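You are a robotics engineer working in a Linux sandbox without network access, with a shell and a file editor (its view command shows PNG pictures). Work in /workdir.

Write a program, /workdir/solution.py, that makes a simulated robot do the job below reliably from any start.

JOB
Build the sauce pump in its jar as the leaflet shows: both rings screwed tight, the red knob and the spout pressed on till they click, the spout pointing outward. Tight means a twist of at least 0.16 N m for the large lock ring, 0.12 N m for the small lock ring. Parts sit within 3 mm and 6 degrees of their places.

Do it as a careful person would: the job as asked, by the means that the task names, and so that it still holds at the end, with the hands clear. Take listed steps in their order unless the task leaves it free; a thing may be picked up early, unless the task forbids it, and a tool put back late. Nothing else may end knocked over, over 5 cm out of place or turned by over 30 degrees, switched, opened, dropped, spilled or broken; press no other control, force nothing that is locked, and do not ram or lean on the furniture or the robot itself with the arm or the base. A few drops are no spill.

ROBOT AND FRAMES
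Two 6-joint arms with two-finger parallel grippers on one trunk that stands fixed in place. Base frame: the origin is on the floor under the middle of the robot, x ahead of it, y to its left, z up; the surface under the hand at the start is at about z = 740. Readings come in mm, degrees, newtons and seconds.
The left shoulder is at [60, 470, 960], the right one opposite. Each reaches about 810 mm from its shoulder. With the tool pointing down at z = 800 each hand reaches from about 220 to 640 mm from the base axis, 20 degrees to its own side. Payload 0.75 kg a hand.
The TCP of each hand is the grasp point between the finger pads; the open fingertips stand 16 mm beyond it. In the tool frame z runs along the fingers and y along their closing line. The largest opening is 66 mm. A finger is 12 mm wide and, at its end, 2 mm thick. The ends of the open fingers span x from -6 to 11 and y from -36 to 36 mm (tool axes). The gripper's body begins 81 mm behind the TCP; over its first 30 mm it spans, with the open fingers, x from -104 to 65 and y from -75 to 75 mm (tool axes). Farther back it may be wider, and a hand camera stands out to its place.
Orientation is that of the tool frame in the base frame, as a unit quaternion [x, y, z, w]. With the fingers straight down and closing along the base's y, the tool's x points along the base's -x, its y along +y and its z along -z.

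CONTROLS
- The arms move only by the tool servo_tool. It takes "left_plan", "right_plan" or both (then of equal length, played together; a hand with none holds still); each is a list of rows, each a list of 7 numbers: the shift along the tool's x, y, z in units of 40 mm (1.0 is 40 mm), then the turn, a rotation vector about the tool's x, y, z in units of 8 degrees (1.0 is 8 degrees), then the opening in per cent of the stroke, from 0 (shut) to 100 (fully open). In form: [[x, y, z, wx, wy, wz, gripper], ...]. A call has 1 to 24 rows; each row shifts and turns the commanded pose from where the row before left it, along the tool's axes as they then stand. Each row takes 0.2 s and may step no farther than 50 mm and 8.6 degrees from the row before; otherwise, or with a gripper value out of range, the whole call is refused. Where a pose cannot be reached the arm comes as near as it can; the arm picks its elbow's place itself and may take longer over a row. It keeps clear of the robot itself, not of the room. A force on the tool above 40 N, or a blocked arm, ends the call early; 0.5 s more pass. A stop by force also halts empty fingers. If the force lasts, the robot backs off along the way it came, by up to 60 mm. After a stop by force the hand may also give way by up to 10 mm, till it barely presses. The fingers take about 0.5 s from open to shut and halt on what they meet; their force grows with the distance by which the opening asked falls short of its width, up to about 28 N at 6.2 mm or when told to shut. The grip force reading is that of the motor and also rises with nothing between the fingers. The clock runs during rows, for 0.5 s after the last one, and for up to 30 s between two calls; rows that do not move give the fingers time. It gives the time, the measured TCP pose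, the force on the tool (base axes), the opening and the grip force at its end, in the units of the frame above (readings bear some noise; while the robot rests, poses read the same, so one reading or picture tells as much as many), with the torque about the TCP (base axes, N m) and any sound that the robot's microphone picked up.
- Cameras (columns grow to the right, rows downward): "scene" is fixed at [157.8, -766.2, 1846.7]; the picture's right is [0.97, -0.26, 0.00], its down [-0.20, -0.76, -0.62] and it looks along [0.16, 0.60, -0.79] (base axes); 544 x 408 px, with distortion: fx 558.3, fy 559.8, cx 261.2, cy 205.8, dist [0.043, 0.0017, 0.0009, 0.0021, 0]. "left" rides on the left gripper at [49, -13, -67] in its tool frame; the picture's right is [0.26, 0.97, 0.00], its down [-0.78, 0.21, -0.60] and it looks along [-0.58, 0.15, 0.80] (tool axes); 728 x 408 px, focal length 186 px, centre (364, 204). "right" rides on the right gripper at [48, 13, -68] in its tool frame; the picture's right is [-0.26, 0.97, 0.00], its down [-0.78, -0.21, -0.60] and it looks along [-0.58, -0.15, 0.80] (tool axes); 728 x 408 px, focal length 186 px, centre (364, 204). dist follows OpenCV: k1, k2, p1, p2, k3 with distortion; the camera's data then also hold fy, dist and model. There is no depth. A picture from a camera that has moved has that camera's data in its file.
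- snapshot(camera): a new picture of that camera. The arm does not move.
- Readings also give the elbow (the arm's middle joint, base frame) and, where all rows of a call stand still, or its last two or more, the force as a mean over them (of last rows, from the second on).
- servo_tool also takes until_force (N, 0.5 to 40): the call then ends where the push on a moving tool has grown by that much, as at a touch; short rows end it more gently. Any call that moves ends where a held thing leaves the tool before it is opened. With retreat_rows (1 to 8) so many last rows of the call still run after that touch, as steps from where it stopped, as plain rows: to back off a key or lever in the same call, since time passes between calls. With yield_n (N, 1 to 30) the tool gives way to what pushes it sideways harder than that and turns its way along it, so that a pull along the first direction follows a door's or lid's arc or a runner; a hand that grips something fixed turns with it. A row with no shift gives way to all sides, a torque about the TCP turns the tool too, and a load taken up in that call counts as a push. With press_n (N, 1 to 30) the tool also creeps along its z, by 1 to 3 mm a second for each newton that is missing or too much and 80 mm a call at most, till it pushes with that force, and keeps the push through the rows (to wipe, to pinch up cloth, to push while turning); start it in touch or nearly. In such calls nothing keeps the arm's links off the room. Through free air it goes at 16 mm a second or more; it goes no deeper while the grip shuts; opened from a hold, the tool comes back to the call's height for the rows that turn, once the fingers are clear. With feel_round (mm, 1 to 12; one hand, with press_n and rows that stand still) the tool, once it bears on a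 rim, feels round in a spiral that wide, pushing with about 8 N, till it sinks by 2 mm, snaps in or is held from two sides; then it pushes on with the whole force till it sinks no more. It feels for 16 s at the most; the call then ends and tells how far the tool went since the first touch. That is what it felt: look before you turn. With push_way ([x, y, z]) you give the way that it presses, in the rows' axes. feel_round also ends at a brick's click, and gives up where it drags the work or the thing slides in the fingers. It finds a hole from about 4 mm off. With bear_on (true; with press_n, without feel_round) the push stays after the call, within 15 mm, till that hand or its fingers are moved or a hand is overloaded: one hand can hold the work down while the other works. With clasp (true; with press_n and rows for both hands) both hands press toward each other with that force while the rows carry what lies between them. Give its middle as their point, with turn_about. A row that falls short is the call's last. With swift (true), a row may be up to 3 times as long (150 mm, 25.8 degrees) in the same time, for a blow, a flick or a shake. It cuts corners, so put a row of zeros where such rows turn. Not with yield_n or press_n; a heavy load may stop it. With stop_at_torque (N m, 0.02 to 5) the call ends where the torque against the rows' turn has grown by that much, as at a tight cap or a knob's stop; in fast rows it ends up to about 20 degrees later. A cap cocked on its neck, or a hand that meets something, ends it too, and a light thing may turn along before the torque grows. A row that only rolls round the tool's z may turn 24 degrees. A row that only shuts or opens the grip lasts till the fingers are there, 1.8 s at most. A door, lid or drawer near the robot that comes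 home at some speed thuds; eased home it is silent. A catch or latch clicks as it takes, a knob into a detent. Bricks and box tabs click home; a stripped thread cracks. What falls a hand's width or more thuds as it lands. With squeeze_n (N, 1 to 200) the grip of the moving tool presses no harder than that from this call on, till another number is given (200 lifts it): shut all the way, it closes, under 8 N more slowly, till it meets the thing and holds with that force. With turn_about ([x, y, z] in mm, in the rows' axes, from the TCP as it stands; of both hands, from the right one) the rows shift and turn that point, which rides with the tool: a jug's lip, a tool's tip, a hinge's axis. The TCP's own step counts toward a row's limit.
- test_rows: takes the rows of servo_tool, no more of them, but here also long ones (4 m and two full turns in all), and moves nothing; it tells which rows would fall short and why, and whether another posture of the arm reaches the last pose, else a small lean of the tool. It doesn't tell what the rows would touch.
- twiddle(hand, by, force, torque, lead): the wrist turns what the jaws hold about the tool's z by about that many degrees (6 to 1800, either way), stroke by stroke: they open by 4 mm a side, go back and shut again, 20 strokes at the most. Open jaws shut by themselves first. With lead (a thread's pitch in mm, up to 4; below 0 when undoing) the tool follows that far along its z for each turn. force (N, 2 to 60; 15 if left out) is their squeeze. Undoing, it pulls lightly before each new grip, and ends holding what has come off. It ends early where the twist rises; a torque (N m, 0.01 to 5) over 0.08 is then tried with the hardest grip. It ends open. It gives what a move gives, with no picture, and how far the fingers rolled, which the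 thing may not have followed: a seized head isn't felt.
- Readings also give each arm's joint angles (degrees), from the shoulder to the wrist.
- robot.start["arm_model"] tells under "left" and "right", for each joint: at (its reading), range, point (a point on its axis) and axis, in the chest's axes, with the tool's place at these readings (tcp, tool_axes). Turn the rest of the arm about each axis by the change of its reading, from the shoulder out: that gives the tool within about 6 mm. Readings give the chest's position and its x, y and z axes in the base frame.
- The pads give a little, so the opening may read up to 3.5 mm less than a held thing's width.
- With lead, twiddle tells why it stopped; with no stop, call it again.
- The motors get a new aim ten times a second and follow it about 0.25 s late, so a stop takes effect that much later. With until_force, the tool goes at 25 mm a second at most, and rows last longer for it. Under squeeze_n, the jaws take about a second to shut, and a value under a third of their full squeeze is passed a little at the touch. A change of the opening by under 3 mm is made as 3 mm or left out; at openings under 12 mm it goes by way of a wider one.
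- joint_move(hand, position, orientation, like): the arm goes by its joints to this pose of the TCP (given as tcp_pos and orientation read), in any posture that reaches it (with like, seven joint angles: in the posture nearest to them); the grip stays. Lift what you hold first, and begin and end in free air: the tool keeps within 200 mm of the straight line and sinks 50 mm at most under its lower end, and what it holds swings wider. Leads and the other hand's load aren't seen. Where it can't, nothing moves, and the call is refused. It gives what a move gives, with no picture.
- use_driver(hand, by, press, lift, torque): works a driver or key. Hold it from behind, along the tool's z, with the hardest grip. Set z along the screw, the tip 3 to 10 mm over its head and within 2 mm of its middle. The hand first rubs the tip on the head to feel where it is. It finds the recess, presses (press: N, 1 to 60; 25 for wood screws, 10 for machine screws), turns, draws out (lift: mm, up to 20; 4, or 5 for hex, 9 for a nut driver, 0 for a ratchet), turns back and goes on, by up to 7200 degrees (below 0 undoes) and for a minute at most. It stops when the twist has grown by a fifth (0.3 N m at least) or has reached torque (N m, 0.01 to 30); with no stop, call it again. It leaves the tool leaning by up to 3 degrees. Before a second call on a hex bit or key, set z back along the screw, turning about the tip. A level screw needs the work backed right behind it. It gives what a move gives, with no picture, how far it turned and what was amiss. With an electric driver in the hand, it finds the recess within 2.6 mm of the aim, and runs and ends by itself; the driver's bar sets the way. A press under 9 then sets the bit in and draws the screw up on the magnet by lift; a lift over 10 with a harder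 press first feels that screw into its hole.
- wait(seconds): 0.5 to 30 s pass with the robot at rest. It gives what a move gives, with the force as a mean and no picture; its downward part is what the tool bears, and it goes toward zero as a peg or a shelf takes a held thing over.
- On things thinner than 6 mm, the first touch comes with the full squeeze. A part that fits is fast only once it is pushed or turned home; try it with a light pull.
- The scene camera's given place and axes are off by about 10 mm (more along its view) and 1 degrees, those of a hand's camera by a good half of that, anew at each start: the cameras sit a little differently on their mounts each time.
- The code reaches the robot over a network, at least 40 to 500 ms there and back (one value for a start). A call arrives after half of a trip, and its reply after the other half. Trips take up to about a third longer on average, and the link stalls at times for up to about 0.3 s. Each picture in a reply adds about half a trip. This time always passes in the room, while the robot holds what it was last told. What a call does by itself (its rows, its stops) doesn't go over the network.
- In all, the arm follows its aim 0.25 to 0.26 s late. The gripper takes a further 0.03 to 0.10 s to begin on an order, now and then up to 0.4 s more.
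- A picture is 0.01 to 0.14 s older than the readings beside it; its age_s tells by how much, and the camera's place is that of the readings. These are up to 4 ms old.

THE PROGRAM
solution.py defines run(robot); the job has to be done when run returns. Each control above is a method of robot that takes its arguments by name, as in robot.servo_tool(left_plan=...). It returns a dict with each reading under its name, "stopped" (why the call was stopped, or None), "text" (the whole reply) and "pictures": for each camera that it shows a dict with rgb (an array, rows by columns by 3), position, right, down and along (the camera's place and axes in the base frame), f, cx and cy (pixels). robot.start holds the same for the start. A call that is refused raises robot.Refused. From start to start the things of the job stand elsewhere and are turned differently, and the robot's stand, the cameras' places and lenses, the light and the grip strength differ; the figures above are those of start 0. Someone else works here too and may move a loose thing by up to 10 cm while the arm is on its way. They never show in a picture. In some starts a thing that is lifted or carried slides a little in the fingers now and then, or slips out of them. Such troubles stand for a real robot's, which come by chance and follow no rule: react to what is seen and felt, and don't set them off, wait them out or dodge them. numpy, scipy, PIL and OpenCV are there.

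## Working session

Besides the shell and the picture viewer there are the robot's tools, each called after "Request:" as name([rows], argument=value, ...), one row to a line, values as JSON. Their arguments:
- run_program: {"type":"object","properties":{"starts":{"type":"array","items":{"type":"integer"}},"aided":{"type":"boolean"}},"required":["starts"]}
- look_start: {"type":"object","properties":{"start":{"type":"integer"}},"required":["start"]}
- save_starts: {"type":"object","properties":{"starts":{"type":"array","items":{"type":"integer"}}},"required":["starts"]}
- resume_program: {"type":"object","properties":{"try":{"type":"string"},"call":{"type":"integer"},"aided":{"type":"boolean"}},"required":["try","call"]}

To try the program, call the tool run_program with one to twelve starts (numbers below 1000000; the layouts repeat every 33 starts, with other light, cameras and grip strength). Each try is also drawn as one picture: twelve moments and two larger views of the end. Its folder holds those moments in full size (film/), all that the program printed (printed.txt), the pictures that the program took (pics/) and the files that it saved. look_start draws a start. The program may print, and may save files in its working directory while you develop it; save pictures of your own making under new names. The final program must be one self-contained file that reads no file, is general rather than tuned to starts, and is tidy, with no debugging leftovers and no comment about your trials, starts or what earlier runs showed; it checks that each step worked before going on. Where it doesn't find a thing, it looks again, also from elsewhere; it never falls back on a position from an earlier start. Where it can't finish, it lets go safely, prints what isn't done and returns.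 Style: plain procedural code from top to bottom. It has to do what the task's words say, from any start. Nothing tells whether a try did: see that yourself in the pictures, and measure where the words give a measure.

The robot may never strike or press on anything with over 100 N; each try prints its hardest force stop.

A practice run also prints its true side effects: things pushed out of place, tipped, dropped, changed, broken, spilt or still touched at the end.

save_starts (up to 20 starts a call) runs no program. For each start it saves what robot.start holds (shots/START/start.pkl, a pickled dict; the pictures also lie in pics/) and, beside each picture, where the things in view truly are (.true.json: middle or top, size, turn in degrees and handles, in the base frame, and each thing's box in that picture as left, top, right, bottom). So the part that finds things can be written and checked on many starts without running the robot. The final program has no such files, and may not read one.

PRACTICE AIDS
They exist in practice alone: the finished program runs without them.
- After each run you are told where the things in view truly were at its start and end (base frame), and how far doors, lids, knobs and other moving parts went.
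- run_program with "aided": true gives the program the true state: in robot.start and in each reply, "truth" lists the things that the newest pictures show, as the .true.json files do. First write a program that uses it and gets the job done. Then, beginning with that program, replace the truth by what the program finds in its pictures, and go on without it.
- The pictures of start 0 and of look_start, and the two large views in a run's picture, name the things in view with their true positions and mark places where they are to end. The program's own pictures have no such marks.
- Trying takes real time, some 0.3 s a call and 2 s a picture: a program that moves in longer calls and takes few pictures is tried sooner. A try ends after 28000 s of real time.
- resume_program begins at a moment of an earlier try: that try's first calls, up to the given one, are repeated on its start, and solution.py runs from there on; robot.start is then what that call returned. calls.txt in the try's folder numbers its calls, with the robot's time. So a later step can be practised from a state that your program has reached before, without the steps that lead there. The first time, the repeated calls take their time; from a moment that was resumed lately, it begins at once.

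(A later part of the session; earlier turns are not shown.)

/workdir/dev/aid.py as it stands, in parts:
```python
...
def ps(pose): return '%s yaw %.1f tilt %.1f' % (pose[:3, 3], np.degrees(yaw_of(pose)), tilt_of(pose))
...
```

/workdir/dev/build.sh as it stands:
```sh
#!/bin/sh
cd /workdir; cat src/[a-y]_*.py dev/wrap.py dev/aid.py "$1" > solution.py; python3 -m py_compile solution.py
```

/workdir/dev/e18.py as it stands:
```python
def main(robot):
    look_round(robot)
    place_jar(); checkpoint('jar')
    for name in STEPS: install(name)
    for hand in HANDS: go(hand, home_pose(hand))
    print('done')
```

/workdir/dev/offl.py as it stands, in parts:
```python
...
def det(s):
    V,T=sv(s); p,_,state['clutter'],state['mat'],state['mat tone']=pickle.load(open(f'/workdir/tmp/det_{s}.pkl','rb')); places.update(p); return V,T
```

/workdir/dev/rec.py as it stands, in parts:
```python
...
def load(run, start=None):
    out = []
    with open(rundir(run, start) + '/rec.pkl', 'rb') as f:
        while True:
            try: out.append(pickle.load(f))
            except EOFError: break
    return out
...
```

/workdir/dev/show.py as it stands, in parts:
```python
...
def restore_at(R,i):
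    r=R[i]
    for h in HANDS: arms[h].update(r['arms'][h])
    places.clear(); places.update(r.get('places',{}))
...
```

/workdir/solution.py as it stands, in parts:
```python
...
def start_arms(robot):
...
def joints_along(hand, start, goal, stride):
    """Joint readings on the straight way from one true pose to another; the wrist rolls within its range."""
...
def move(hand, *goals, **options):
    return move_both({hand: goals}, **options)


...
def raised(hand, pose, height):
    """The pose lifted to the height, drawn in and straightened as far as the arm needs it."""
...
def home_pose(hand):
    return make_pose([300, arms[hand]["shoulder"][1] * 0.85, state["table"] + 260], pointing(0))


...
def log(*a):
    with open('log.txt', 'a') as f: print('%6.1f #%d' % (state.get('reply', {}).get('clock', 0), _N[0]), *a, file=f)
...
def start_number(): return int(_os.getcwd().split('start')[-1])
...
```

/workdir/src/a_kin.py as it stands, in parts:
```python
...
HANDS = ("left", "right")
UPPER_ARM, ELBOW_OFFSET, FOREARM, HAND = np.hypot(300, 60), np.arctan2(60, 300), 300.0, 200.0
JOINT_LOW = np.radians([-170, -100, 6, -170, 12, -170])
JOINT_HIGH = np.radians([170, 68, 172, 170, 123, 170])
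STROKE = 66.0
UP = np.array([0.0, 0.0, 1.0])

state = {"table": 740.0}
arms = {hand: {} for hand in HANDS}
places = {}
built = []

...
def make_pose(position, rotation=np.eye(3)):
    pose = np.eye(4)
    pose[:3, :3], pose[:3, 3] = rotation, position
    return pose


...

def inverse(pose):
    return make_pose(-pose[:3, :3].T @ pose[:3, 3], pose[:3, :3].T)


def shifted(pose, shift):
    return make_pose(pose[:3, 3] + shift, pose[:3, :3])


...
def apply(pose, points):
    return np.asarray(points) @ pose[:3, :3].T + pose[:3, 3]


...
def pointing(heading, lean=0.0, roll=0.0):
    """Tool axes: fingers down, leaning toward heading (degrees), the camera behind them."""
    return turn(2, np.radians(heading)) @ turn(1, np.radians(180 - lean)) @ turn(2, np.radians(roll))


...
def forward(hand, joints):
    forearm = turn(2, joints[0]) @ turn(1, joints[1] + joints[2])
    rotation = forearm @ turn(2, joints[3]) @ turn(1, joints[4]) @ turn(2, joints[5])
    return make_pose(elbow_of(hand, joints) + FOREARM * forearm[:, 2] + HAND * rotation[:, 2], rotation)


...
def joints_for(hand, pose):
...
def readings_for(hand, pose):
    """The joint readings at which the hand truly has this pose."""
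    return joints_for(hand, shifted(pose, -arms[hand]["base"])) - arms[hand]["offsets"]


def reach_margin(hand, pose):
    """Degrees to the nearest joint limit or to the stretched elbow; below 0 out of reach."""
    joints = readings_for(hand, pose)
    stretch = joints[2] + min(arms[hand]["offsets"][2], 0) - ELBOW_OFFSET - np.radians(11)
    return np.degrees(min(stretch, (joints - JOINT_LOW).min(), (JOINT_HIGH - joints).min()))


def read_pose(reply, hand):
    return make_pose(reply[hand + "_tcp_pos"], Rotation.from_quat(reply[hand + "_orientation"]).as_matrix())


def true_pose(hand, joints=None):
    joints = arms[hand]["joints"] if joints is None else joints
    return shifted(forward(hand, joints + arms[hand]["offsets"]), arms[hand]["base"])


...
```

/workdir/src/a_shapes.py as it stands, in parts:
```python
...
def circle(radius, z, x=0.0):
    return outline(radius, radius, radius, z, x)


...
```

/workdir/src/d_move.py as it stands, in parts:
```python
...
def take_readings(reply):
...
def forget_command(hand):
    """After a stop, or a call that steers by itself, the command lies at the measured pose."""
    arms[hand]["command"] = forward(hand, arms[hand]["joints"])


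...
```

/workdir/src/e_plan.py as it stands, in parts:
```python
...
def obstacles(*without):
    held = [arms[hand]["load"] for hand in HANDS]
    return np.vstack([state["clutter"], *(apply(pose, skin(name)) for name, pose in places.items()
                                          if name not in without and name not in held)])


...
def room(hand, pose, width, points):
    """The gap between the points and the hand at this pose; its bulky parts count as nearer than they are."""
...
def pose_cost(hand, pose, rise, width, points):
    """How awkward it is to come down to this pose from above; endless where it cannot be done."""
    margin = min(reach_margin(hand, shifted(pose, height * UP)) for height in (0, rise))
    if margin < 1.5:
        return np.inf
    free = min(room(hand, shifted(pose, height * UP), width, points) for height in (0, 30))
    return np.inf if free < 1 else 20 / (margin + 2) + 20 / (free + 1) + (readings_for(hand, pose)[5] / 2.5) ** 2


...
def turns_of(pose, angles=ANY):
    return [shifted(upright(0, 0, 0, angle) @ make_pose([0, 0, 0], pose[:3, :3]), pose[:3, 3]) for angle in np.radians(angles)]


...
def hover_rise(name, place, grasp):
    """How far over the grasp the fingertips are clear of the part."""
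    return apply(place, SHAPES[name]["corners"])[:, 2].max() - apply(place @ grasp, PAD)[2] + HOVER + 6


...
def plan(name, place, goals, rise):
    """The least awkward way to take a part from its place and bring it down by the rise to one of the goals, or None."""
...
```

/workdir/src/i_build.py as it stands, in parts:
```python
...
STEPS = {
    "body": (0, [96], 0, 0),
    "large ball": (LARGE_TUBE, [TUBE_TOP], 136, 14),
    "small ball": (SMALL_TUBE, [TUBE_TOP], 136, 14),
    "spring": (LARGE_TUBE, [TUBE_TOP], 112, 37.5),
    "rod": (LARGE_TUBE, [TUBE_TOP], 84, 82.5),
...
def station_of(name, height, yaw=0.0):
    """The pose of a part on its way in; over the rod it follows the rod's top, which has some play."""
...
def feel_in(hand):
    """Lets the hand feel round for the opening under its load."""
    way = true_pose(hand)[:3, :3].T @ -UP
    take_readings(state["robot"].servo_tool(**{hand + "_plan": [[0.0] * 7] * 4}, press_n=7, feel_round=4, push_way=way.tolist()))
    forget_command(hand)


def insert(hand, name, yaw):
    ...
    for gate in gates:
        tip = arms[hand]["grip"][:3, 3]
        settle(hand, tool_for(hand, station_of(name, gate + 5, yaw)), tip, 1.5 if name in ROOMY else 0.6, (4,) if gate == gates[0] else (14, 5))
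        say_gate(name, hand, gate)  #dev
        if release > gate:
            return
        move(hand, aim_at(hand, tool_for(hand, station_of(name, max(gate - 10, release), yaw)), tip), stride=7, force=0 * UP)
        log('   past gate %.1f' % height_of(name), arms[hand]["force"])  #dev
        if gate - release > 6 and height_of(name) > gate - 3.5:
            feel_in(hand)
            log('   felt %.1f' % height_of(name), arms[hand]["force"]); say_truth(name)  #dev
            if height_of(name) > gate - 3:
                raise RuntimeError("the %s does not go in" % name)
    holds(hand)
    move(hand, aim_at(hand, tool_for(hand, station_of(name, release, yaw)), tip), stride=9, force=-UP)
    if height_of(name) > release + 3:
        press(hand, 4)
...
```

```bash
cd /workdir; grep -h "first touch" runs/*/log.txt | cut -c1-260 | head -20; grep -l joint_move dev/*.py; cd dev; python3 - <<'E'
from show import *
R=load(36,100)
print([r for r in R if r['n']==250][0]['text'])
E
```

```text
 542.4 #326    >> servo_tool stopped in row 6 (right hand): it sank and bears again, or is held from two sides; the commanded pose is now the measured one ['the right tool went since the first touch: [0.5, 4.8, -38.7]', 'stopped in row 6 (right hand): it sank 
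 416.4 #326    >> servo_tool stopped in row 4 (right hand): it sank and bears again, or is held from two sides; the commanded pose is now the measured one ['the right tool went since the first touch: [-1.8, 1.4, -17.4]', 'stopped in row 4 (right hand): it sank
 526.8 #396    >> servo_tool stopped in row 4 (right hand): it sank and bears again, or is held from two sides; the commanded pose is now the measured one ['the right tool went since the first touch: [0.3, -3.2, -13.8]', 'stopped in row 4 (right hand): it sank
 353.6 #250    >> servo_tool None ['the left tool went since the first touch: [0.6, -0.7, -2.9]']
 346.5 #240    >> servo_tool None ['the left tool went since the first touch: [0.4, 0.0, -3.6]']
 456.8 #249    >> servo_tool stopped in row 4 (left hand): it sank and bears again, or is held from two sides; the commanded pose is now the measured one ['the left tool went since the first touch: [0.3, -0.4, -4.2]', 'stopped in row 4 (left hand): it sank and
 407.3 #278    >> servo_tool stopped in row 4 (left hand): it sank and bears again, or is held from two sides; the commanded pose is now the measured one ['the left tool went since the first touch: [-1.1, 1.3, -6.5]', 'stopped in row 4 (left hand): it sank and
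 360.5 #200    >> servo_tool None ['the left tool went since the first touch: [-7.2, -8.0, -0.6]', 'stops so far: 1, the hardest at 46 N']
dev/e10.py
clock: 370.4
left_tcp_pos: [343.8, 97.7, 875.3]
left_orientation: [0.085, 0.989, -0.02, 0.116]
left_wrist_force: [-2.7, 9.3, 6.9]
left_mean force: [-0.48, -0.28, 7.26]
left_moment: [-0.26, 0.1, -0.34]
left_grip_width: 49.6
left_finger_force: 33.1
left_joint angles: [56.5, 22.5, 0.0, 96.4, -11.5, 51.5, 53.0]
left_elbow: [154.0, 329.0, 1213.8]
right_tcp_pos: [308.6, -399.9, 1002.4]
right_orientation: [0.042, 0.999, 0.006, 0.031]
right_wrist_force: [0.3, 0.5, 0.6]
right_mean force: [0.04, 0.04, 0.08]
right_moment: [0.0, -0.01, 0.02]
right_grip_width: 28.2
right_finger_force: 0.0
right_joint angles: [16.1, -20.2, 0.0, 121.8, -0.5, 74.9, 21.0]
right_elbow: [14.2, -483.2, 1261.9]
left joints allow a turn about the tool's z of: [230.0, -120.0]
the left tool went since the first touch: [0.6, -0.7, -2.9]
chest position: [0.0, 0.1, 960.0]
chest axes: [[1.0, 0.0, 0.0001], [0.0, 1.0, -0.0002], [-0.0001, 0.0002, 1.0]]
```

```bash
cd /workdir; cat > dev/e19.py <<'E'
def main(robot):
    start_arms(robot)
    for h in HANDS: move(h, home_pose(h))
    rng = np.random.default_rng(start_number()); out = []
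    while len(out) < 450:
        h = HANDS[rng.integers(2)]
        pose = make_pose([rng.uniform(190, 380), rng.uniform(-330, 330), rng.uniform(760, 1020)], pointing(rng.uniform(0, 360), rng.choice([0, 12, 24, 33, 41, 48, -15, -30, -42])))
        w = pose[:3, 3] - HAND * pose[:3, 2]
        if reach_margin(h, pose) < 2 or w[0] > 300: continue
        rows = []; last = arms[h]['command']
        for j in joints_along(h, true_pose(h), shifted(raised(h, pose, 1000), [60, 0, 0]), 100)[::3] + [joints_for(h, pose)]:
            p = forward(h, j); st = inverse(last) @ p; last = p
            rows.append([*(st[:3, 3] / 40).tolist(), *(np.degrees(Rotation.from_matrix(st[:3, :3]).as_rotvec()) / 8).tolist(), 100.0])
        try: r = robot._r.test_rows(**{h + '_plan': rows})
        except Exception as e: log('ref', e); continue
        out.append((h, pose, len(rows), r['text']))
        if len(out) < 4: log(r['text'])
    _pk.dump(out, open('probe.pkl', 'wb'))
E
sed -i 's/^def inverse(pose):/def inverse(pose):/; s/    return make_pose(-pose\[:3, :3\].T @ pose\[:3, 3\], pose\[:3, :3\].T)/    return np.linalg.inv(pose)/' src/a_kin.py; cp solution.py tmp/solution_036.py; dev/build.sh dev/e19.py; grep -n "def inverse" -A2 solution.py
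```

```text
49:def inverse(pose):
50-    return np.linalg.inv(pose)
51-
```

Request:
run_program(starts=[0,1], aided=true)

```text
start 0: the program ran to its end; ended at 32 s after 452 calls; force stops 0; side effects: none; picture: runs/037_start0/film.png
truly, at the start (base frame, mm): pump jar middle [326.0, 63.0, 796.0], turned -179.0 degrees; pump body middle [553.0, 246.0, 806.0], turned -177.0 degrees; large valve ball middle [491.0, -47.0, 749.0], turned -145.0 degrees; small valve ball middle [345.0, -59.0, 747.0], turned 137.0 degrees; pump spring middle [559.0, 462.0, 762.0], turned -37.0 degrees; piston rod middle [482.0, 350.0, 798.0], turned 99.0 degrees; pump lid middle [322.0, 214.0, 751.0], turned -93.0 degrees; guide bush middle [326.0, 357.0, 751.0], turned -18.0 degrees; portion collar middle [317.0, -120.0, 745.0], turned -129.0 degrees; portion collar middle [259.0, -238.0, 745.0], turned 151.0 degrees; large lock ring middle [582.0, -180.0, 754.0], turned -37.0 degrees; small lock ring middle [380.0, -142.0, 747.0], turned -59.0 degrees; plunger knob middle [594.0, -111.0, 751.0], turned 93.0 degrees; pump spout middle [529.0, -1.0, 751.0], turned 6.0 degrees; drying block middle [505.0, -170.0, 750.0], turned -90.0 degrees; wooden grip middle [430.0, 460.0, 780.0], turned 90.0 degrees
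truly, at the end (base frame, mm): pump jar middle [326.0, 63.0, 796.0], turned -179.0 degrees; pump body middle [553.0, 246.0, 806.0], turned -177.0 degrees; large valve ball middle [491.0, -47.0, 749.0], turned -145.0 degrees; small valve ball middle [345.0, -59.0, 747.0], turned 137.0 degrees; pump spring middle [559.0, 462.0, 762.0], turned -37.0 degrees; piston rod middle [482.0, 350.0, 798.0], turned 99.0 degrees; pump lid middle [322.0, 214.0, 751.0], turned -93.0 degrees; guide bush middle [326.0, 357.0, 751.0], turned -18.0 degrees; portion collar middle [317.0, -120.0, 745.0], turned -129.0 degrees; portion collar middle [259.0, -238.0, 745.0], turned 151.0 degrees; large lock ring middle [582.0, -180.0, 754.0], turned -37.0 degrees; small lock ring middle [380.0, -142.0, 747.0], turned -59.0 degrees; plunger knob middle [594.0, -111.0, 751.0], turned 93.0 degrees; pump spout middle [529.0, -1.0, 751.0], turned 6.0 degrees; wooden grip middle [430.0, 460.0, 780.0], turned 90.0 degrees; end knob middle [340.0, 480.0, 750.0], turned 90.0 degrees

start 1: the program ran to its end; ended at 37 s after 452 calls; force stops 0; side effects: none; picture: runs/037_start1/film.png
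truly, at the start (base frame, mm): pump jar middle [552.0, 120.0, 796.0], turned -8.0 degrees; pump body middle [491.0, 304.0, 806.0], turned 130.0 degrees; large valve ball middle [274.0, 25.0, 749.0], turned -22.0 degrees; small valve ball middle [344.0, 131.0, 747.0], turned 34.0 degrees; pump spring middle [534.0, 497.0, 762.0], turned -32.0 degrees; piston rod middle [467.0, 441.0, 798.0], turned 73.0 degrees; pump lid middle [341.0, 247.0, 751.0], turned -176.0 degrees; guide bush middle [590.0, 319.0, 751.0], turned 125.0 degrees; portion collar middle [569.0, 216.0, 745.0], turned -167.0 degrees; portion collar middle [467.0, -39.0, 745.0], turned -139.0 degrees; large lock ring middle [390.0, -156.0, 754.0], turned 15.0 degrees; small lock ring middle [354.0, 53.0, 747.0], turned -144.0 degrees; plunger knob middle [431.0, -225.0, 751.0], turned -82.0 degrees; pump spout middle [351.0, -60.0, 751.0], turned -103.0 degrees; drying block middle [555.0, -120.0, 750.0], turned -90.0 degrees
truly, at the end (base frame, mm): pump jar middle [552.0, 120.0, 796.0], turned -8.0 degrees; pump body middle [491.0, 304.0, 806.0], turned 130.0 degrees; large valve ball middle [274.0, 25.0, 749.0], turned -22.0 degrees; small valve ball middle [344.0, 131.0, 747.0], turned 34.0 degrees; pump spring middle [534.0, 497.0, 762.0], turned -32.0 degrees; piston rod middle [467.0, 441.0, 798.0], turned 73.0 degrees; pump lid middle [341.0, 247.0, 751.0], turned -176.0 degrees; guide bush middle [590.0, 319.0, 751.0], turned 125.0 degrees; portion collar middle [569.0, 216.0, 745.0], turned -167.0 degrees; portion collar middle [467.0, -39.0, 745.0], turned -139.0 degrees; large lock ring middle [390.0, -156.0, 754.0], turned 15.0 degrees; small lock ring middle [354.0, 53.0, 747.0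], turned -144.0 degrees; plunger knob middle [431.0, -225.0, 751.0], turned -82.0 degrees; pump spout middle [351.0, -60.0, 751.0], turned -103.0 degrees; end knob middle [390.0, 530.0, 750.0], turned 90.0 degrees; wooden grip middle [480.0, 510.0, 780.0], turned 90.0 degrees
```

```bash
cd /workdir/dev; cat ../runs/037_start0/log.txt | cut -c1-400 | head -8; cat > t40.py <<'E'
from show import *
import re, collections
det(99)
for h in HANDS: arms[h].update(offsets=np.zeros(6),base=np.zeros(3))
D=pickle.load(open('../runs/037_start0/probe.pkl','rb'))+pickle.load(open('../runs/037_start1/probe.pkl','rb'))
C=collections.Counter(); out=[]
for h,P,n,t in D:
    why=set(re.findall(r'row (\d+): ([^;]*);',t)); last=[w for r,w in why if int(r)==n]
    C[tuple(last)]+=1
    out.append((h,P,bool(last) and 'body' in last[0], bool(last)))
print(C)
im=np.full((700,1400,3),255,np.uint8)
for h,P,bad,any_ in out:
    w=P[:3,3]-200*P[:3,2]; s=1 if h=='left' else -1
    c=(0,0,255) if bad else (255,0,0) if any_ else (0,160,0)
    cv2.circle(im,(int(450-w[1]*s),int(690-w[0]*2)),3,c,-1)
    cv2.circle(im,(int(900+w[0]*1.5),int(690-(w[2]-850)*1.7)),3,c,-1) if abs(w[1])<150 else 0
for x in range(0,350,50): cv2.line(im,(0,690-2*x),(880,690-2*x),(200,200,200)); cv2.line(im,(int(900+1.5*x),0),(int(900+1.5*x),700),(200,200,200))
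for y in range(-400,401,100): cv2.line(im,(450-y,0),(450-y,700),(200,200,200))
cv2.imwrite('../tmp/o.png',im); pickle.dump(out,open('../tmp/probe.pkl','wb'))
E
python3 t40.py
```

```text
   4.6 #2 right hand would fall short: row 5 (row 5: the arm would meet the robot's body; short by 42.0 mm and 3.0 degrees; no clear posture reaches the last pose from here; it does with the tool turned by [-7.0, 19.0, -22.0] degrees about the base axes)
   4.6 #2 left hand would fall short: row 6 (row 6: the arm would meet the robot's body; short by 80.0 mm and 2.0 degrees; no clear posture reaches the last pose from here)
   4.6 #2 every row is in reach
   4.6 #2 real time 96
Counter({(): 801, ("the arm would meet the robot's body",): 95, ('joint 6 at its end (1 is at the shoulder)',): 3, ('joint 3 at its end (1 is at the shoulder)',): 1})
```

View /workdir/tmp/o.png

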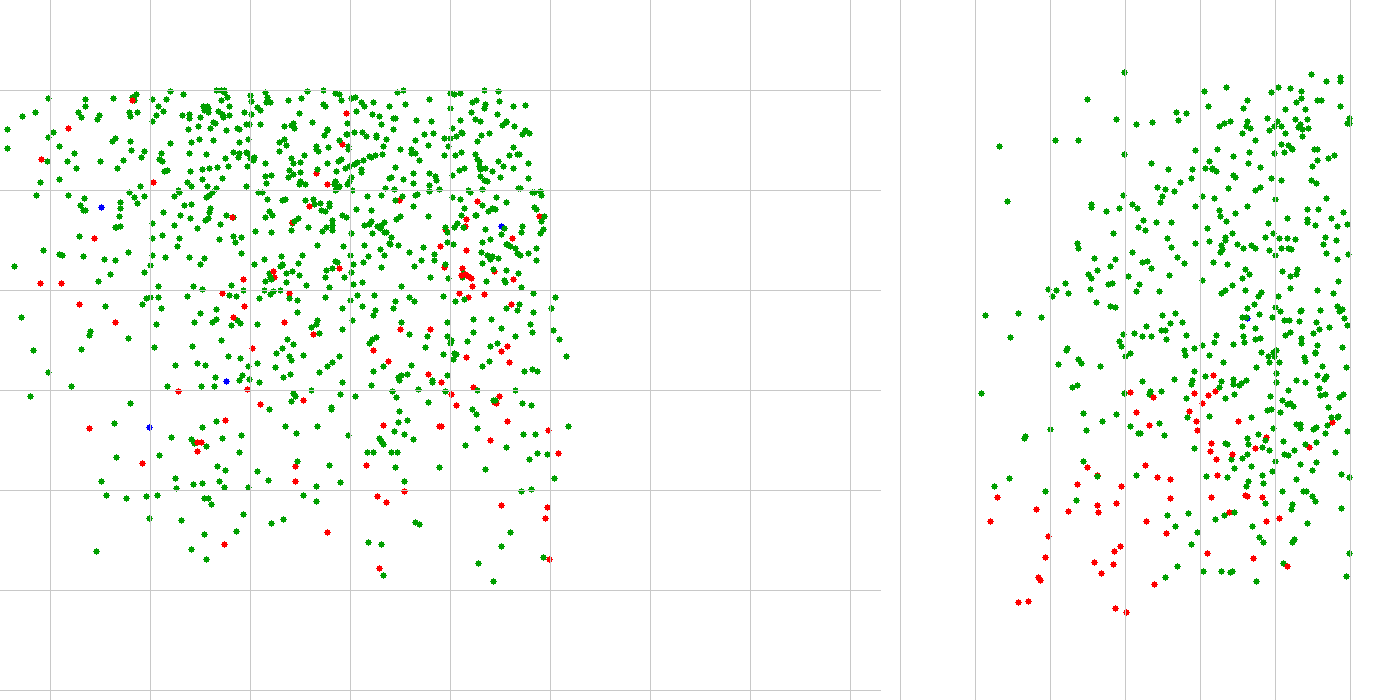

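```bash
cd /workdir/dev; cat > t41.py <<'E'
from show import *
det(99)
for h in HANDS: arms[h].update(offsets=np.zeros(6),base=np.zeros(3))
out=[o for o in pickle.load(open('../tmp/probe.pkl','rb')) if o[2] or not o[3]]
im=np.full((620,1400,3),255,np.uint8)
for h,P,bad,any_ in out:
    w=P[:3,3]; c=(0,0,255) if bad else (0,160,0)
    cv2.circle(im,(int(350-w[1]),int(600-(w[0]-180)*2.8)),3,c,-1)
    cv2.circle(im,(int(750+(w[0]-180)*3),int(600-(w[2]-750)*2)),3,c,-1)
for x in range(200,400,50): cv2.line(im,(0,int(600-2.8*(x-180))),(700,int(600-2.8*(x-180))),(200,200,200)); cv2.line(im,(750+3*(x-180),0),(750+3*(x-180),700),(200,200,200))
for z in range(750,1050,50): cv2.line(im,(750,600-2*(z-750)),(1400,600-2*(z-750)),(200,200,200))
cv2.imwrite('../tmp/o.png',im)
E
python3 t41.py
```

```text
(no output)
```

View /workdir/tmp/o.png

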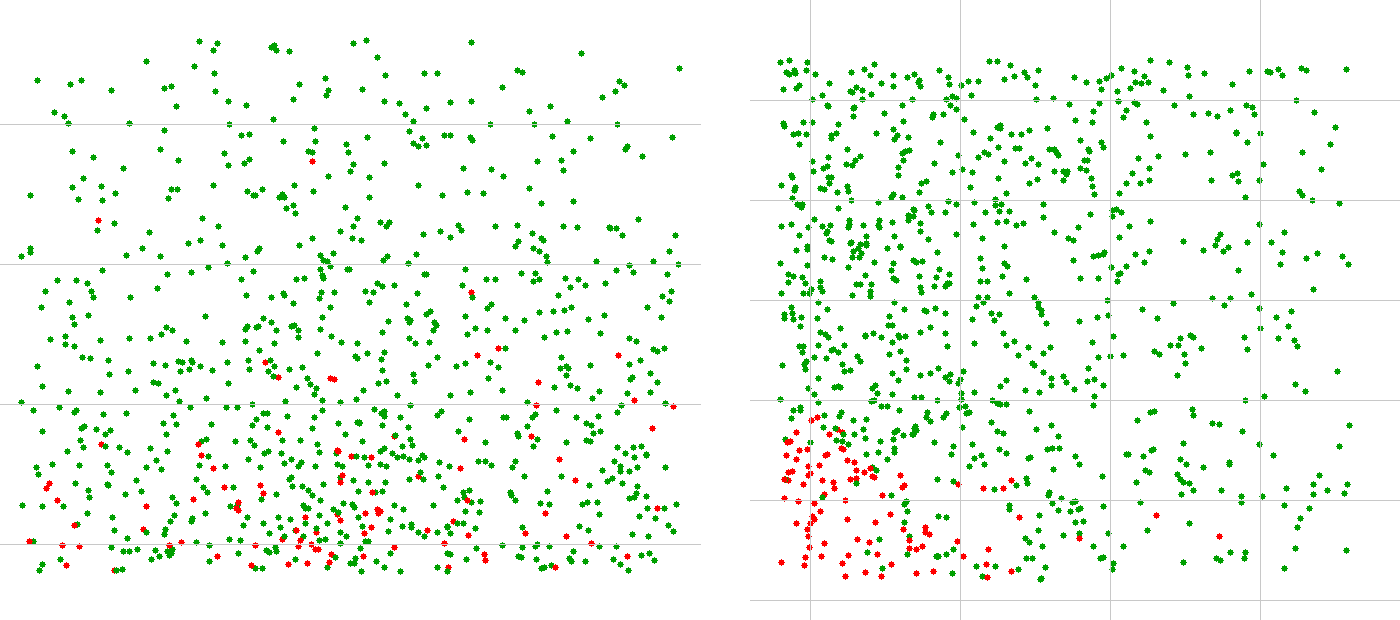

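```bash
cd /workdir/dev; cat > t42.py <<'E'
import pickle, numpy as np
from scipy.optimize import differential_evolution
out=[o for o in pickle.load(open('../tmp/probe.pkl','rb')) if (o[2] or not o[3]) and o[1][2,3]<880]
P=np.array([o[1] for o in out]); bad=np.array([o[2] for o in out])
def marg(v,k):
    x0,z0=v[:2]; m=[]
    for j in range(k):
        px,pz,r=v[2+3*j:5+3*j]; c=P[:,:3,3]+P[:,:3,0]*px+P[:,:3,2]*pz
        m.append(np.hypot((c[:,0]-x0).clip(0),(c[:,2]-z0).clip(0))-r)
    return np.min(m,0)
for k in (1,2,3):
    f=lambda v:np.logaddexp(0,np.where(bad,1,-1)*marg(v,k)/1.5).sum()
    r=differential_evolution(f,[(50,220),(650,820)]+[(-80,60),(-200,20),(20,160)]*k,seed=0,maxiter=250,tol=1e-4)
    m=marg(r.x,k); print(k,r.x.round(0),r.fun.round(1),'wrong',((m<0)!=bad).sum(),'bad max',m[bad].max().round(1),'good min',m[~bad].min().round(1))
E
python3 t42.py
```

```text
1 [180. 820. -15. -65.  69.] 207.7 wrong 29 bad max 34.6 good min -37.1
2 [195. 820. -14. -91.  60.  -1. -18.  28.] 103.9 wrong 24 bad max 14.3 good min -20.4
3 [ 199.  820.  -64. -103.   27.    1.  -70.   40.    1.  -14.   24.] 77.9 wrong 22 bad max 7.9 good min -19.8
```

```bash
cd /workdir/dev; cat > t42.py <<'E'
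import pickle, numpy as np
from scipy.optimize import differential_evolution
out=[o for o in pickle.load(open('../tmp/probe.pkl','rb')) if (o[2] or not o[3]) and o[1][2,3]<880]
P=np.array([o[1] for o in out]); bad=np.array([o[2] for o in out])
def pts(x,y,z): return np.array([[a,b,c] for a in np.linspace(*x,7) for b in np.linspace(*y,7) for c in np.linspace(*z,5)])
def marg(v):
    x0,z0,xa,xb,y,zb,fy,cx,cz=v
    Q=np.vstack([pts((xa,xb),(-y,y),(-150,zb)),pts((-15,15),(-fy,fy),(-80,-25)),pts((-5,10),(-36,36),(-25,16)),pts((20,cx),(-30,30),(-100,cz))])
    c=np.einsum('nij,kj->nki',P[:,[0,2],:3],Q)+P[:,None,[0,2],3]
    dx,dz=c[...,0]-x0,c[...,1]-z0
    return np.where((dx>0)&(dz>0),np.hypot(dx,dz),np.maximum(dx,dz)).min(1)
f=lambda v:np.logaddexp(0,np.where(bad,1,-1)*marg(v)/1.5).sum()
r=differential_evolution(f,[(100,240),(760,900),(-110,-20),(20,70),(30,90),(-110,-60),(35,70),(25,90),(-90,-40)],seed=0,maxiter=60,popsize=8,tol=1e-4)
m=marg(r.x); print(r.x.round(0),r.fun.round(1),'wrong',((m<0)!=bad).sum(),'bad max',np.sort(m[bad])[-8:].round(1),'good min',np.sort(m[~bad])[:8].round(1))
E
time python3 t42.py
```

```text
[179. 825. -85.  45.  39. -81.  57.  49. -64.] 20.8 wrong 7 bad max [-1.1 -0.5 -0.3 -0.3  0.6  0.8  1.8  4.9] good min [-2.3 -1.9 -0.4  0.3  0.3  0.4  0.4  0.6]
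real	1m42.921s
user	1m18.181s
sys	0m26.748s
```

```bash
cd /workdir; python3 - <<'E'
import re
p='src/a_kin.py'; s=open(p).read()
s=s.replace('''def reach_margin(hand, pose):
    """Degrees to the nearest joint limit or to the stretched elbow; below 0 out of reach."""
    joints = readings_for(hand, pose)
    stretch = joints[2] + min(arms[hand]["offsets"][2], 0) - ELBOW_OFFSET - np.radians(11)
    return np.degrees(min(stretch, (joints - JOINT_LOW).min(), (JOINT_HIGH - joints).min()))
''','''def reach_margin(hand, pose):
    """Degrees to the nearest joint limit, to the stretched elbow or to the robot's stand; below 0 out of reach."""
    joints = readings_for(hand, pose)
    stretch = joints[2] + min(arms[hand]["offsets"][2], 0) - ELBOW_OFFSET - np.radians(11)
    margin = np.degrees(min(stretch, (joints - JOINT_LOW).min(), (JOINT_HIGH - joints).min()))
    if pose[0, 3] < 360 and pose[2, 3] < 900:
        beyond = apply(forward(hand, joints), HAND_HULL)[:, [0, 2]] - STAND_EDGE
        margin = min(margin, (np.linalg.norm(beyond.clip(0), axis=1).min() - 4) / 3)
    return margin
''')
s=s.replace('''STROKE = 66.0
''','''STROKE = 66.0
# The robot keeps this outline of its hand away from the edge of its own stand, given as x and z.
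HAND_HULL = np.array([[x, side * y, z] for side in (1, -1) for xs, y, z in (
    ((-5, 10), 36, 16), ((-15, 15), 57, -25), ((-15, 15), 57, -52), ((-15, 15), 57, -80), ((49,), 30, -64),
    ((-85, -50, -15, 45), 39, -81), ((-85, 45), 39, -115), ((-85, 45), 39, -150)) for x in xs], float)
STAND_EDGE = np.array([179.0, 825.0])
''')
open(p,'w').write(s)
E
cd dev; cat > t43.py <<'E'
from show import *
import glob
R=load(36,108); ck=sorted(glob.glob('../runs/036_start108/ck_*.pkl'),key=lambda p:int(p.split('_')[-1][:-4]))[-1]
s,a,p,b=pickle.load(open(ck,'rb')); state.update(s); built.extend(b); restore_at(R,len(R)-1)
name='lid'; _,gates,release,_=STEPS[name]
way=plan(name,places[name],turns_of(station_of(name,release),(0,)),gates[0]-release)
h=way['hand']; goal=shifted(places[name]@way['grasp'],hover_rise(name,places[name],way['grasp'])*UP); print(way['cost'],ps(goal),np.degrees(readings_for(h,goal)),np.degrees(arms[h]['joints']))
pts=obstacles(); start=true_pose(h)
for rise in (0,40,80,130,180,240,300):
    low=min(start[2,3],goal[2,3]); P=[start,raised(h,start,low+rise),raised(h,goal,low+rise),goal]
    path=[true_pose(h,j) for a,b in zip(P,P[1:]) for j in joints_along(h,a,b,25)]
    print(rise,[int(room(h,p,arms[h]['width'],pts)) for p in path],min(reach_margin(h,p) for p in path))
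E
python3 t43.py
```

```text
20.151738769997994 [404.96 255.29 800.09] yaw 135.0 tilt 139.0 [ -27.16   19.08  136.16 -136.37   17.31  157.13] [-34.03  29.94  97.95   2.17  49.14  14.39]
0 [27, 25, 24, 22, 21, 19, 18, 15, 14, 14, 13, 12, 11, 9, 12, 13, 16, 16, 16, 16, 16] -4.616774579031857
40 [33, 33, 33, 33, 33, 33, 33, 33, 33, 33, 33, 33, 33, 33, 31, 29, 26, 24, 22, 19, 19, 17, 16] -3.939816253916389
80 [33, 33, 33, 33, 33, 33, 33, 33, 33, 33, 33, 33, 33, 33, 33, 33, 33, 33, 33, 33, 30, 26, 23, 19, 16] -3.4123429048476415
130 [33, 33, 33, 33, 33, 33, 33, 33, 33, 33, 33, 33, 33, 33, 33, 33, 33, 33, 33, 33, 33, 33, 33, 33, 33, 30, 23, 16] -1.3980426564324637
180 [33, 33, 33, 33, 33, 33, 33, 33, 33, 33, 33, 33, 33, 33, 33, 33, 33, 33, 33, 33, 33, 33, 33, 33, 33, 33, 33, 33, 33, 24, 16] -1.428868585792264
240 [33, 33, 33, 33, 33, 33, 33, 33, 33, 33, 33, 33, 33, 33, 33, 33, 33, 33, 33, 33, 33, 33, 33, 33, 33, 33, 33, 33, 33, 33, 33, 27, 16] -1.4343707146703752
300 [33, 33, 33, 33, 33, 33, 33, 33, 33, 33, 33, 33, 33, 33, 33, 33, 33, 33, 33, 33, 33, 33, 33, 33, 33, 33, 33, 33, 33, 33, 33, 33, 33, 33, 29, 16] -1.4212037468318341
```

```bash
cd /workdir; python3 - <<'E'
def sub(p,a,b):
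    s=open(p).read(); assert a in s,(p,a); open(p,'w').write(s.replace(a,b))
sub('src/a_kin.py','[-170, -100, 6, -170, 12, -170]','[-170, -100, 6, -170, 6, -170]')
sub('src/e_plan.py','''    return np.inf if free < 1 else 20 / (margin + 2) + 20 / (free + 1) + (readings_for(hand, pose)[5] / 2.5) ** 2''',
'''    bend, spin = np.degrees(readings_for(hand, pose)[4:])
    return np.inf if free < 1 or bend < 13 else 20 / (margin + 2) + 20 / (free + 1) + (spin / 143) ** 2 + (19 / bend) ** 4''')
sub('src/i_build.py','''    way = true_pose(hand)[:3, :3].T @ -UP
    take_readings(state["robot"].servo_tool(**{hand + "_plan": [[0.0] * 7] * 4}, press_n=7, feel_round=4, push_way=way.tolist()))
    forget_command(hand)
''','''    way, servo = true_pose(hand)[:3, :3].T @ -UP, state["robot"].servo_tool
    reply = take_readings(servo(**{hand + "_plan": [[0.0] * 7] * 4}, press_n=7, feel_round=4, push_way=way.tolist()))
    if not reply["stopped"]:
        # Only a stop tells where the command has crept to.
        take_readings(servo(**{hand + "_plan": [[*(way / 30).tolist(), 0, 0, 0, 0]] * 24}, until_force=3))
    forget_command(hand)
''')
sub('src/i_build.py','if gate - release > 6 and','if gate - release > 8 and')
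E
dev/build.sh dev/e18.py; cd dev; cat > t44.py <<'E'
from show import *
F=[]
for s in (103,104,106,108):
    R=load(36,s)
    for r in R:
        k=r['call'][1]
        for h in HANDS:
            if h+'_plan' in k and r['tag'].split()[0:1] in (['pick'],['park'],['put']) and len(k)==1: F.append((*r[h+'_wrist_force'],s,r['n']))
F=np.array(F); print(len(F),np.percentile(F[:,2],[1,10,50,90,95,99]),np.percentile(np.hypot(F[:,0],F[:,1]),[50,90,99])); print(F[F[:,2]>8])
for s in (103,104,106,108):
    print([(r['n'],r['tag'],r['heard']) for r in load(36,s) if r.get('heard')])
E
python3 t44.py
```

```text
744 [-5.3  -2.9   0.5   1.97  2.4   8.  ] [2.12 7.69 9.61]
[[  0.5   0.2   8.4 103.  276. ]
 [ -8.   -5.7  11.6 103.  355. ]
 [ -5.3  -3.2  10.1 104.   62. ]
 [ -0.8  -0.1  10.4 104.   80. ]
 [ -2.2  -2.    8.3 106.   95. ]
 [  2.4  -2.6   8.9 106.  312. ]
 [ -2.7   1.4  10.1 108.   63. ]
 [ -3.4  -1.2   8.7 108.  141. ]]
[(133, 'put large ball', 'thud')]
[]
[(170, 'put large ball', 'thud')]
[(221, 'put large ball', 'thud')]
```

Request:
run_program(starts=[99,100,103,104,106,107], aided=true)

```text
start 99: the program ran to its end; ended at 901 s after 516 calls; force stops 0; side effects: none; picture: runs/038_start99/film.png
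truly, at the start (base frame, mm): pump jar middle [326.0, 63.0, 796.0], turned -179.0 degrees; pump body middle [553.0, 246.0, 806.0], turned -177.0 degrees; large valve ball middle [491.0, -47.0, 749.0], turned -145.0 degrees; small valve ball middle [345.0, -59.0, 747.0], turned 137.0 degrees; pump spring middle [559.0, 462.0, 762.0], turned -37.0 degrees; piston rod middle [482.0, 350.0, 798.0], turned 99.0 degrees; pump lid middle [322.0, 214.0, 751.0], turned -93.0 degrees; guide bush middle [326.0, 357.0, 751.0], turned -18.0 degrees; portion collar middle [317.0, -120.0, 745.0], turned -129.0 degrees; portion collar middle [259.0, -238.0, 745.0], turned 151.0 degrees; large lock ring middle [582.0, -180.0, 754.0], turned -37.0 degrees; small lock ring middle [380.0, -142.0, 747.0], turned -59.0 degrees; plunger knob middle [594.0, -111.0, 751.0], turned 93.0 degrees; pump spout middle [529.0, -1.0, 751.0], turned 6.0 degrees; drying block middle [505.0, -170.0, 750.0], turned -90.0 degrees; wooden grip middle [430.0, 460.0, 780.0], turned 90.0 degrees
truly, at the end (base frame, mm): pump jar middle [326.0, 63.0, 796.0], turned -179.0 degrees; pump body middle [327.0, 62.0, 822.0], turned -179.0 degrees; piston rod middle [357.0, 63.0, 896.0], turned 68.0 degrees; pump lid middle [327.0, 62.0, 857.0], turned -179.0 degrees; guide bush middle [357.0, 63.0, 892.0], turned -44.0 degrees; portion collar middle [357.0, 63.0, 909.0], turned 172.0 degrees; portion collar middle [357.0, 63.0, 920.0], turned 46.0 degrees; large lock ring middle [357.0, 63.0, 882.0], turned -7.0 degrees; small lock ring middle [291.0, 62.0, 876.0], turned -88.0 degrees; plunger knob middle [357.0, 63.0, 953.0], turned 155.0 degrees; pump spout middle [260.0, 61.0, 905.0], turned -180.0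 degrees; wooden grip middle [430.0, 460.0, 780.0], turned 90.0 degrees; end knob middle [340.0, 480.0, 750.0], turned 90.0 degrees; heat guard middle [360.0, 570.0, 747.0], turned 90.0 degrees; three-armed stem middle [512.0, 560.0, 812.0], turned -90.0 degrees; knurled nut middle [295.0, 700.0, 747.0], turned 90.0 degrees
done

start 100: the program ran to its end; ended at 832 s after 587 calls; force stops 0; side effects: none; picture: runs/038_start100/film.png
truly, at the start (base frame, mm): pump jar middle [552.0, 120.0, 796.0], turned -8.0 degrees; pump body middle [491.0, 304.0, 806.0], turned 130.0 degrees; large valve ball middle [274.0, 25.0, 749.0], turned -22.0 degrees; small valve ball middle [344.0, 131.0, 747.0], turned 34.0 degrees; pump spring middle [534.0, 497.0, 762.0], turned -32.0 degrees; piston rod middle [467.0, 441.0, 798.0], turned 73.0 degrees; pump lid middle [341.0, 247.0, 751.0], turned -176.0 degrees; guide bush middle [590.0, 319.0, 751.0], turned 125.0 degrees; portion collar middle [569.0, 216.0, 745.0], turned -167.0 degrees; portion collar middle [467.0, -39.0, 745.0], turned -139.0 degrees; large lock ring middle [390.0, -156.0, 754.0], turned 15.0 degrees; small lock ring middle [354.0, 53.0, 747.0], turned -144.0 degrees; plunger knob middle [431.0, -225.0, 751.0], turned -82.0 degrees; pump spout middle [351.0, -60.0, 751.0], turned -103.0 degrees; drying block middle [555.0, -120.0, 750.0], turned -90.0 degrees
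truly, at the end (base frame, mm): pump jar middle [358.0, 99.0, 796.0], turned -7.0 degrees; pump body middle [359.0, 99.0, 822.0], turned 171.0 degrees; piston rod middle [389.0, 95.0, 896.0], turned 51.0 degrees; pump lid middle [359.0, 99.0, 857.0], turned 172.0 degrees; guide bush middle [389.0, 95.0, 892.0], turned 54.0 degrees; portion collar middle [389.0, 95.0, 909.0], turned -129.0 degrees; portion collar middle [389.0, 95.0, 920.0], turned -148.0 degrees; large lock ring middle [389.0, 95.0, 882.0], turned -54.0 degrees; small lock ring middle [324.0, 105.0, 876.0], turned 177.0 degrees; plunger knob middle [389.0, 95.0, 953.0], turned -119.0 degrees; pump spout middle [293.0, 109.0, 905.0], turned 172.0 degrees; end knob middle [390.0, 530.0, 750.0], turned 90.0 degrees; wooden grip middle [480.0, 510.0, 780.0], turned 90.0 degrees; heat guard middle [410.0, 620.0, 747.0], turned 90.0 degrees; three-armed stem middle [562.0, 610.0, 812.0], turned -90.0 degrees; drip tray middle [540.0, -635.0, 750.0], turned -90.0 degrees
done

start 103: the program ran to its end; ended at 788 s after 531 calls; force stops 0; side effects: sp spout is still touched; picture: runs/038_start103/film.png
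truly, at the start (base frame, mm): pump jar middle [448.0, -56.0, 796.0], turned -86.0 degrees; pump body middle [588.0, 223.0, 806.0], turned 172.0 degrees; large valve ball middle [492.0, -177.0, 749.0], turned 134.0 degrees; small valve ball middle [606.0, -313.0, 747.0], turned 139.0 degrees; pump spring middle [385.0, 299.0, 762.0], turned 57.0 degrees; piston rod middle [491.0, 253.0, 798.0], turned 119.0 degrees; pump lid middle [365.0, 140.0, 751.0], turned -91.0 degrees; guide bush middle [409.0, -182.0, 751.0], turned -166.0 degrees; portion collar middle [501.0, 74.0, 745.0], turned 53.0 degrees; portion collar middle [318.0, -62.0, 745.0], turned -90.0 degrees; large lock ring middle [639.0, -102.0, 754.0], turned 3.0 degrees; small lock ring middle [602.0, -159.0, 747.0], turned 90.0 degrees; plunger knob middle [337.0, -174.0, 751.0], turned 143.0 degrees; pump spout middle [579.0, 51.0, 751.0], turned 84.0 degrees; wooden grip middle [480.0, 360.0, 780.0], turned 90.0 degrees; end knob middle [390.0, 380.0, 750.0], turned 90.0 degrees
truly, at the end (base frame, mm): pump jar middle [317.0, -45.0, 796.0], turned -87.0 degrees; pump body middle [317.0, -46.0, 822.0], turned 91.0 degrees; piston rod middle [318.0, -76.0, 896.0], turned 17.0 degrees; pump lid middle [317.0, -46.0, 857.0], turned 92.0 degrees; portion collar middle [318.0, -76.0, 920.0], turned 8.0 degrees; portion collar middle [318.0, -76.0, 909.0], turned 104.0 degrees; large lock ring middle [318.0, -76.0, 882.0], turned 93.0 degrees; small lock ring middle [316.0, -10.0, 876.0], turned 59.0 degrees; plunger knob middle [337.0, -174.0, 751.0], turned 143.0 degrees; pump spout middle [331.0, 18.0, 919.0], turned 60.0 degrees; drying block middle [555.0, -270.0, 750.0], turned -90.0 degrees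; wooden grip middle [480.0, 360.0, 780.0], turned 90.0 degrees; end knob middle [390.0, 380.0, 750.0], turned 90.0 degrees
RuntimeError: the spout does not go in

start 104: the program ran to its end; ended at 1056 s after 577 calls; force stops 0; side effects: none; picture: runs/038_start104/film.png
truly, at the start (base frame, mm): pump jar middle [485.0, -20.0, 796.0], turned -90.0 degrees; pump body middle [605.0, 145.0, 806.0], turned -76.0 degrees; large valve ball middle [550.0, -38.0, 749.0], turned -169.0 degrees; small valve ball middle [284.0, -218.0, 747.0], turned -153.0 degrees; pump spring middle [629.0, -48.0, 762.0], turned 132.0 degrees; piston rod middle [507.0, 285.0, 798.0], turned 59.0 degrees; pump lid middle [357.0, 162.0, 751.0], turned -76.0 degrees; guide bush middle [512.0, 144.0, 751.0], turned -2.0 degrees; portion collar middle [506.0, -300.0, 745.0], turned -42.0 degrees; portion collar middle [343.0, -4.0, 745.0], turned -89.0 degrees; large lock ring middle [420.0, -219.0, 754.0], turned -95.0 degrees; small lock ring middle [403.0, -140.0, 747.0], turned -172.0 degrees; plunger knob middle [312.0, -73.0, 751.0], turned 172.0 degrees; pump spout middle [732.0, -301.0, 751.0], turned -138.0 degrees; drying block middle [606.0, -196.0, 750.0], turned -89.0 degrees; wooden grip middle [480.0, 410.0, 780.0], turned 90.0 degrees
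truly, at the end (base frame, mm): pump jar middle [316.0, -21.0, 796.0], turned -91.0 degrees; pump body middle [316.0, -21.0, 822.0], turned -91.0 degrees; piston rod middle [316.0, 8.0, 896.0], turned 29.0 degrees; pump lid middle [316.0, -21.0, 857.0], turned -91.0 degrees; guide bush middle [316.0, 8.0, 892.0], turned -17.0 degrees; large lock ring middle [316.0, 9.0, 882.0], turned -105.0 degrees; small lock ring middle [315.0, -57.0, 876.0], turned -140.0 degrees; plunger knob middle [316.0, 8.0, 953.0], turned -145.0 degrees; pump spout middle [314.0, -88.0, 905.0], turned -92.0 degrees; end knob middle [390.0, 430.0, 750.0], turned 90.0 degrees; wooden grip middle [480.0, 410.0, 780.0], turned 90.0 degrees; heat guard middle [410.0, 520.0, 747.0], turned 90.0 degrees; three-armed stem middle [562.0, 510.0, 812.0], turned -90.0 degrees; drying block middle [606.0, -196.0, 750.0], turned -89.0 degrees
done

start 106: the program ran to its end; ended at 861 s after 579 calls; force stops 0; side effects: none; picture: runs/038_start106/film.png
truly, at the start (base frame, mm): pump jar middle [517.0, -19.0, 796.0], turned 68.0 degrees; pump body middle [571.0, 235.0, 806.0], turned -86.0 degrees; large valve ball middle [367.0, -225.0, 749.0], turned 60.0 degrees; small valve ball middle [408.0, -40.0, 747.0], turned 31.0 degrees; pump spring middle [547.0, 325.0, 762.0], turned -80.0 degrees; piston rod middle [411.0, 316.0, 798.0], turned 120.0 degrees; pump lid middle [469.0, 182.0, 751.0], turned -94.0 degrees; guide bush middle [308.0, 243.0, 751.0], turned -78.0 degrees; portion collar middle [370.0, 30.0, 745.0], turned 174.0 degrees; portion collar middle [294.0, 110.0, 745.0], turned -169.0 degrees; large lock ring middle [381.0, -150.0, 754.0], turned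 12.0 degrees; small lock ring middle [727.0, -315.0, 747.0], turned 65.0 degrees; plunger knob middle [280.0, -163.0, 751.0], turned 57.0 degrees; pump spout middle [621.0, -163.0, 751.0], turned 140.0 degrees; wooden grip middle [480.0, 410.0, 780.0], turned 90.0 degrees; end knob middle [390.0, 430.0, 750.0], turned 90.0 degrees
truly, at the end (base frame, mm): pump jar middle [338.0, -1.0, 796.0], turned 66.0 degrees; pump body middle [338.0, -1.0, 822.0], turned -115.0 degrees; piston rod middle [351.0, 26.0, 896.0], turned 93.0 degrees; pump lid middle [338.0, -1.0, 857.0], turned -114.0 degrees; portion collar middle [350.0, 26.0, 920.0], turned -122.0 degrees; portion collar middle [350.0, 25.0, 909.0], turned -105.0 degrees; large lock ring middle [351.0, 26.0, 882.0], turned -50.0 degrees; plunger knob middle [351.0, 26.0, 953.0], turned -87.0 degrees; pump spout middle [310.0, -62.0, 905.0], turned -114.0 degrees; end knob middle [390.0, 430.0, 750.0], turned 90.0 degrees; wooden grip middle [480.0, 410.0, 780.0], turned 90.0 degrees; heat guard middle [410.0, 520.0, 747.0], turned 90.0 degrees; knurled nut middle [345.0, 650.0, 747.0], turned 90.0 degrees; three-armed stem middle [562.0, 510.0, 812.0], turned -90.0 degrees; drying block middle [555.0, -220.0, 750.0], turned -90.0 degrees
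done

start 107: the program ran to its end; ended at 683 s after 481 calls; force stops 0; side effects: sp collar1 is still touched; picture: runs/038_start107/film.png
truly, at the start (base frame, mm): pump jar middle [436.0, 43.0, 796.0], turned -93.0 degrees; pump body middle [316.0, 378.0, 806.0], turned -50.0 degrees; large valve ball middle [468.0, 232.0, 749.0], turned -56.0 degrees; small valve ball middle [425.0, -306.0, 747.0], turned 173.0 degrees; pump spring middle [561.0, 369.0, 762.0], turned -110.0 degrees; piston rod middle [484.0, 323.0, 798.0], turned 83.0 degrees; pump lid middle [350.0, 225.0, 751.0], turned -93.0 degrees; guide bush middle [313.0, 94.0, 751.0], turned -160.0 degrees; portion collar middle [585.0, 185.0, 745.0], turned -66.0 degrees; portion collar middle [257.0, -165.0, 745.0], turned 164.0 degrees; large lock ring middle [390.0, -137.0, 754.0], turned -27.0 degrees; small lock ring middle [313.0, -80.0, 747.0], turned -176.0 degrees; plunger knob middle [392.0, -245.0, 751.0], turned -111.0 degrees; pump spout middle [586.0, -77.0, 751.0], turned 115.0 degrees; drying block middle [505.0, -170.0, 750.0], turned -90.0 degrees
truly, at the end (base frame, mm): pump jar middle [274.0, 49.0, 796.0], turned -93.0 degrees; pump body middle [275.0, 48.0, 822.0], turned -93.0 degrees; small valve ball middle [274.0, 13.0, 848.0], turned -149.0 degrees; piston rod middle [277.0, 79.0, 897.0], turned 51.0 degrees; pump lid middle [275.0, 49.0, 857.0], turned -93.0 degrees; guide bush middle [277.0, 78.0, 892.0], turned -163.0 degrees; portion collar middle [277.0, 79.0, 909.0], turned -157.0 degrees; portion collar middle [275.0, 77.0, 960.0], turned 70.0 degrees; large lock ring middle [277.0, 78.0, 882.0], turned -46.0 degrees; small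 lock ring middle [274.0, 12.0, 876.0], turned 122.0 degrees; plunger knob middle [392.0, -245.0, 751.0], turned -111.0 degrees; pump spout middle [586.0, -77.0, 751.0], turned 115.0 degrees; wooden grip middle [430.0, 460.0, 780.0], turned 90.0 degrees; end knob middle [340.0, 480.0, 750.0], turned 90.0 degrees; heat guard middle [360.0, 570.0, 747.0], turned 90.0 degrees; three-armed stem middle [512.0, 560.0, 812.0], turned -90.0 degrees
RuntimeError: the second collar does not go in
```

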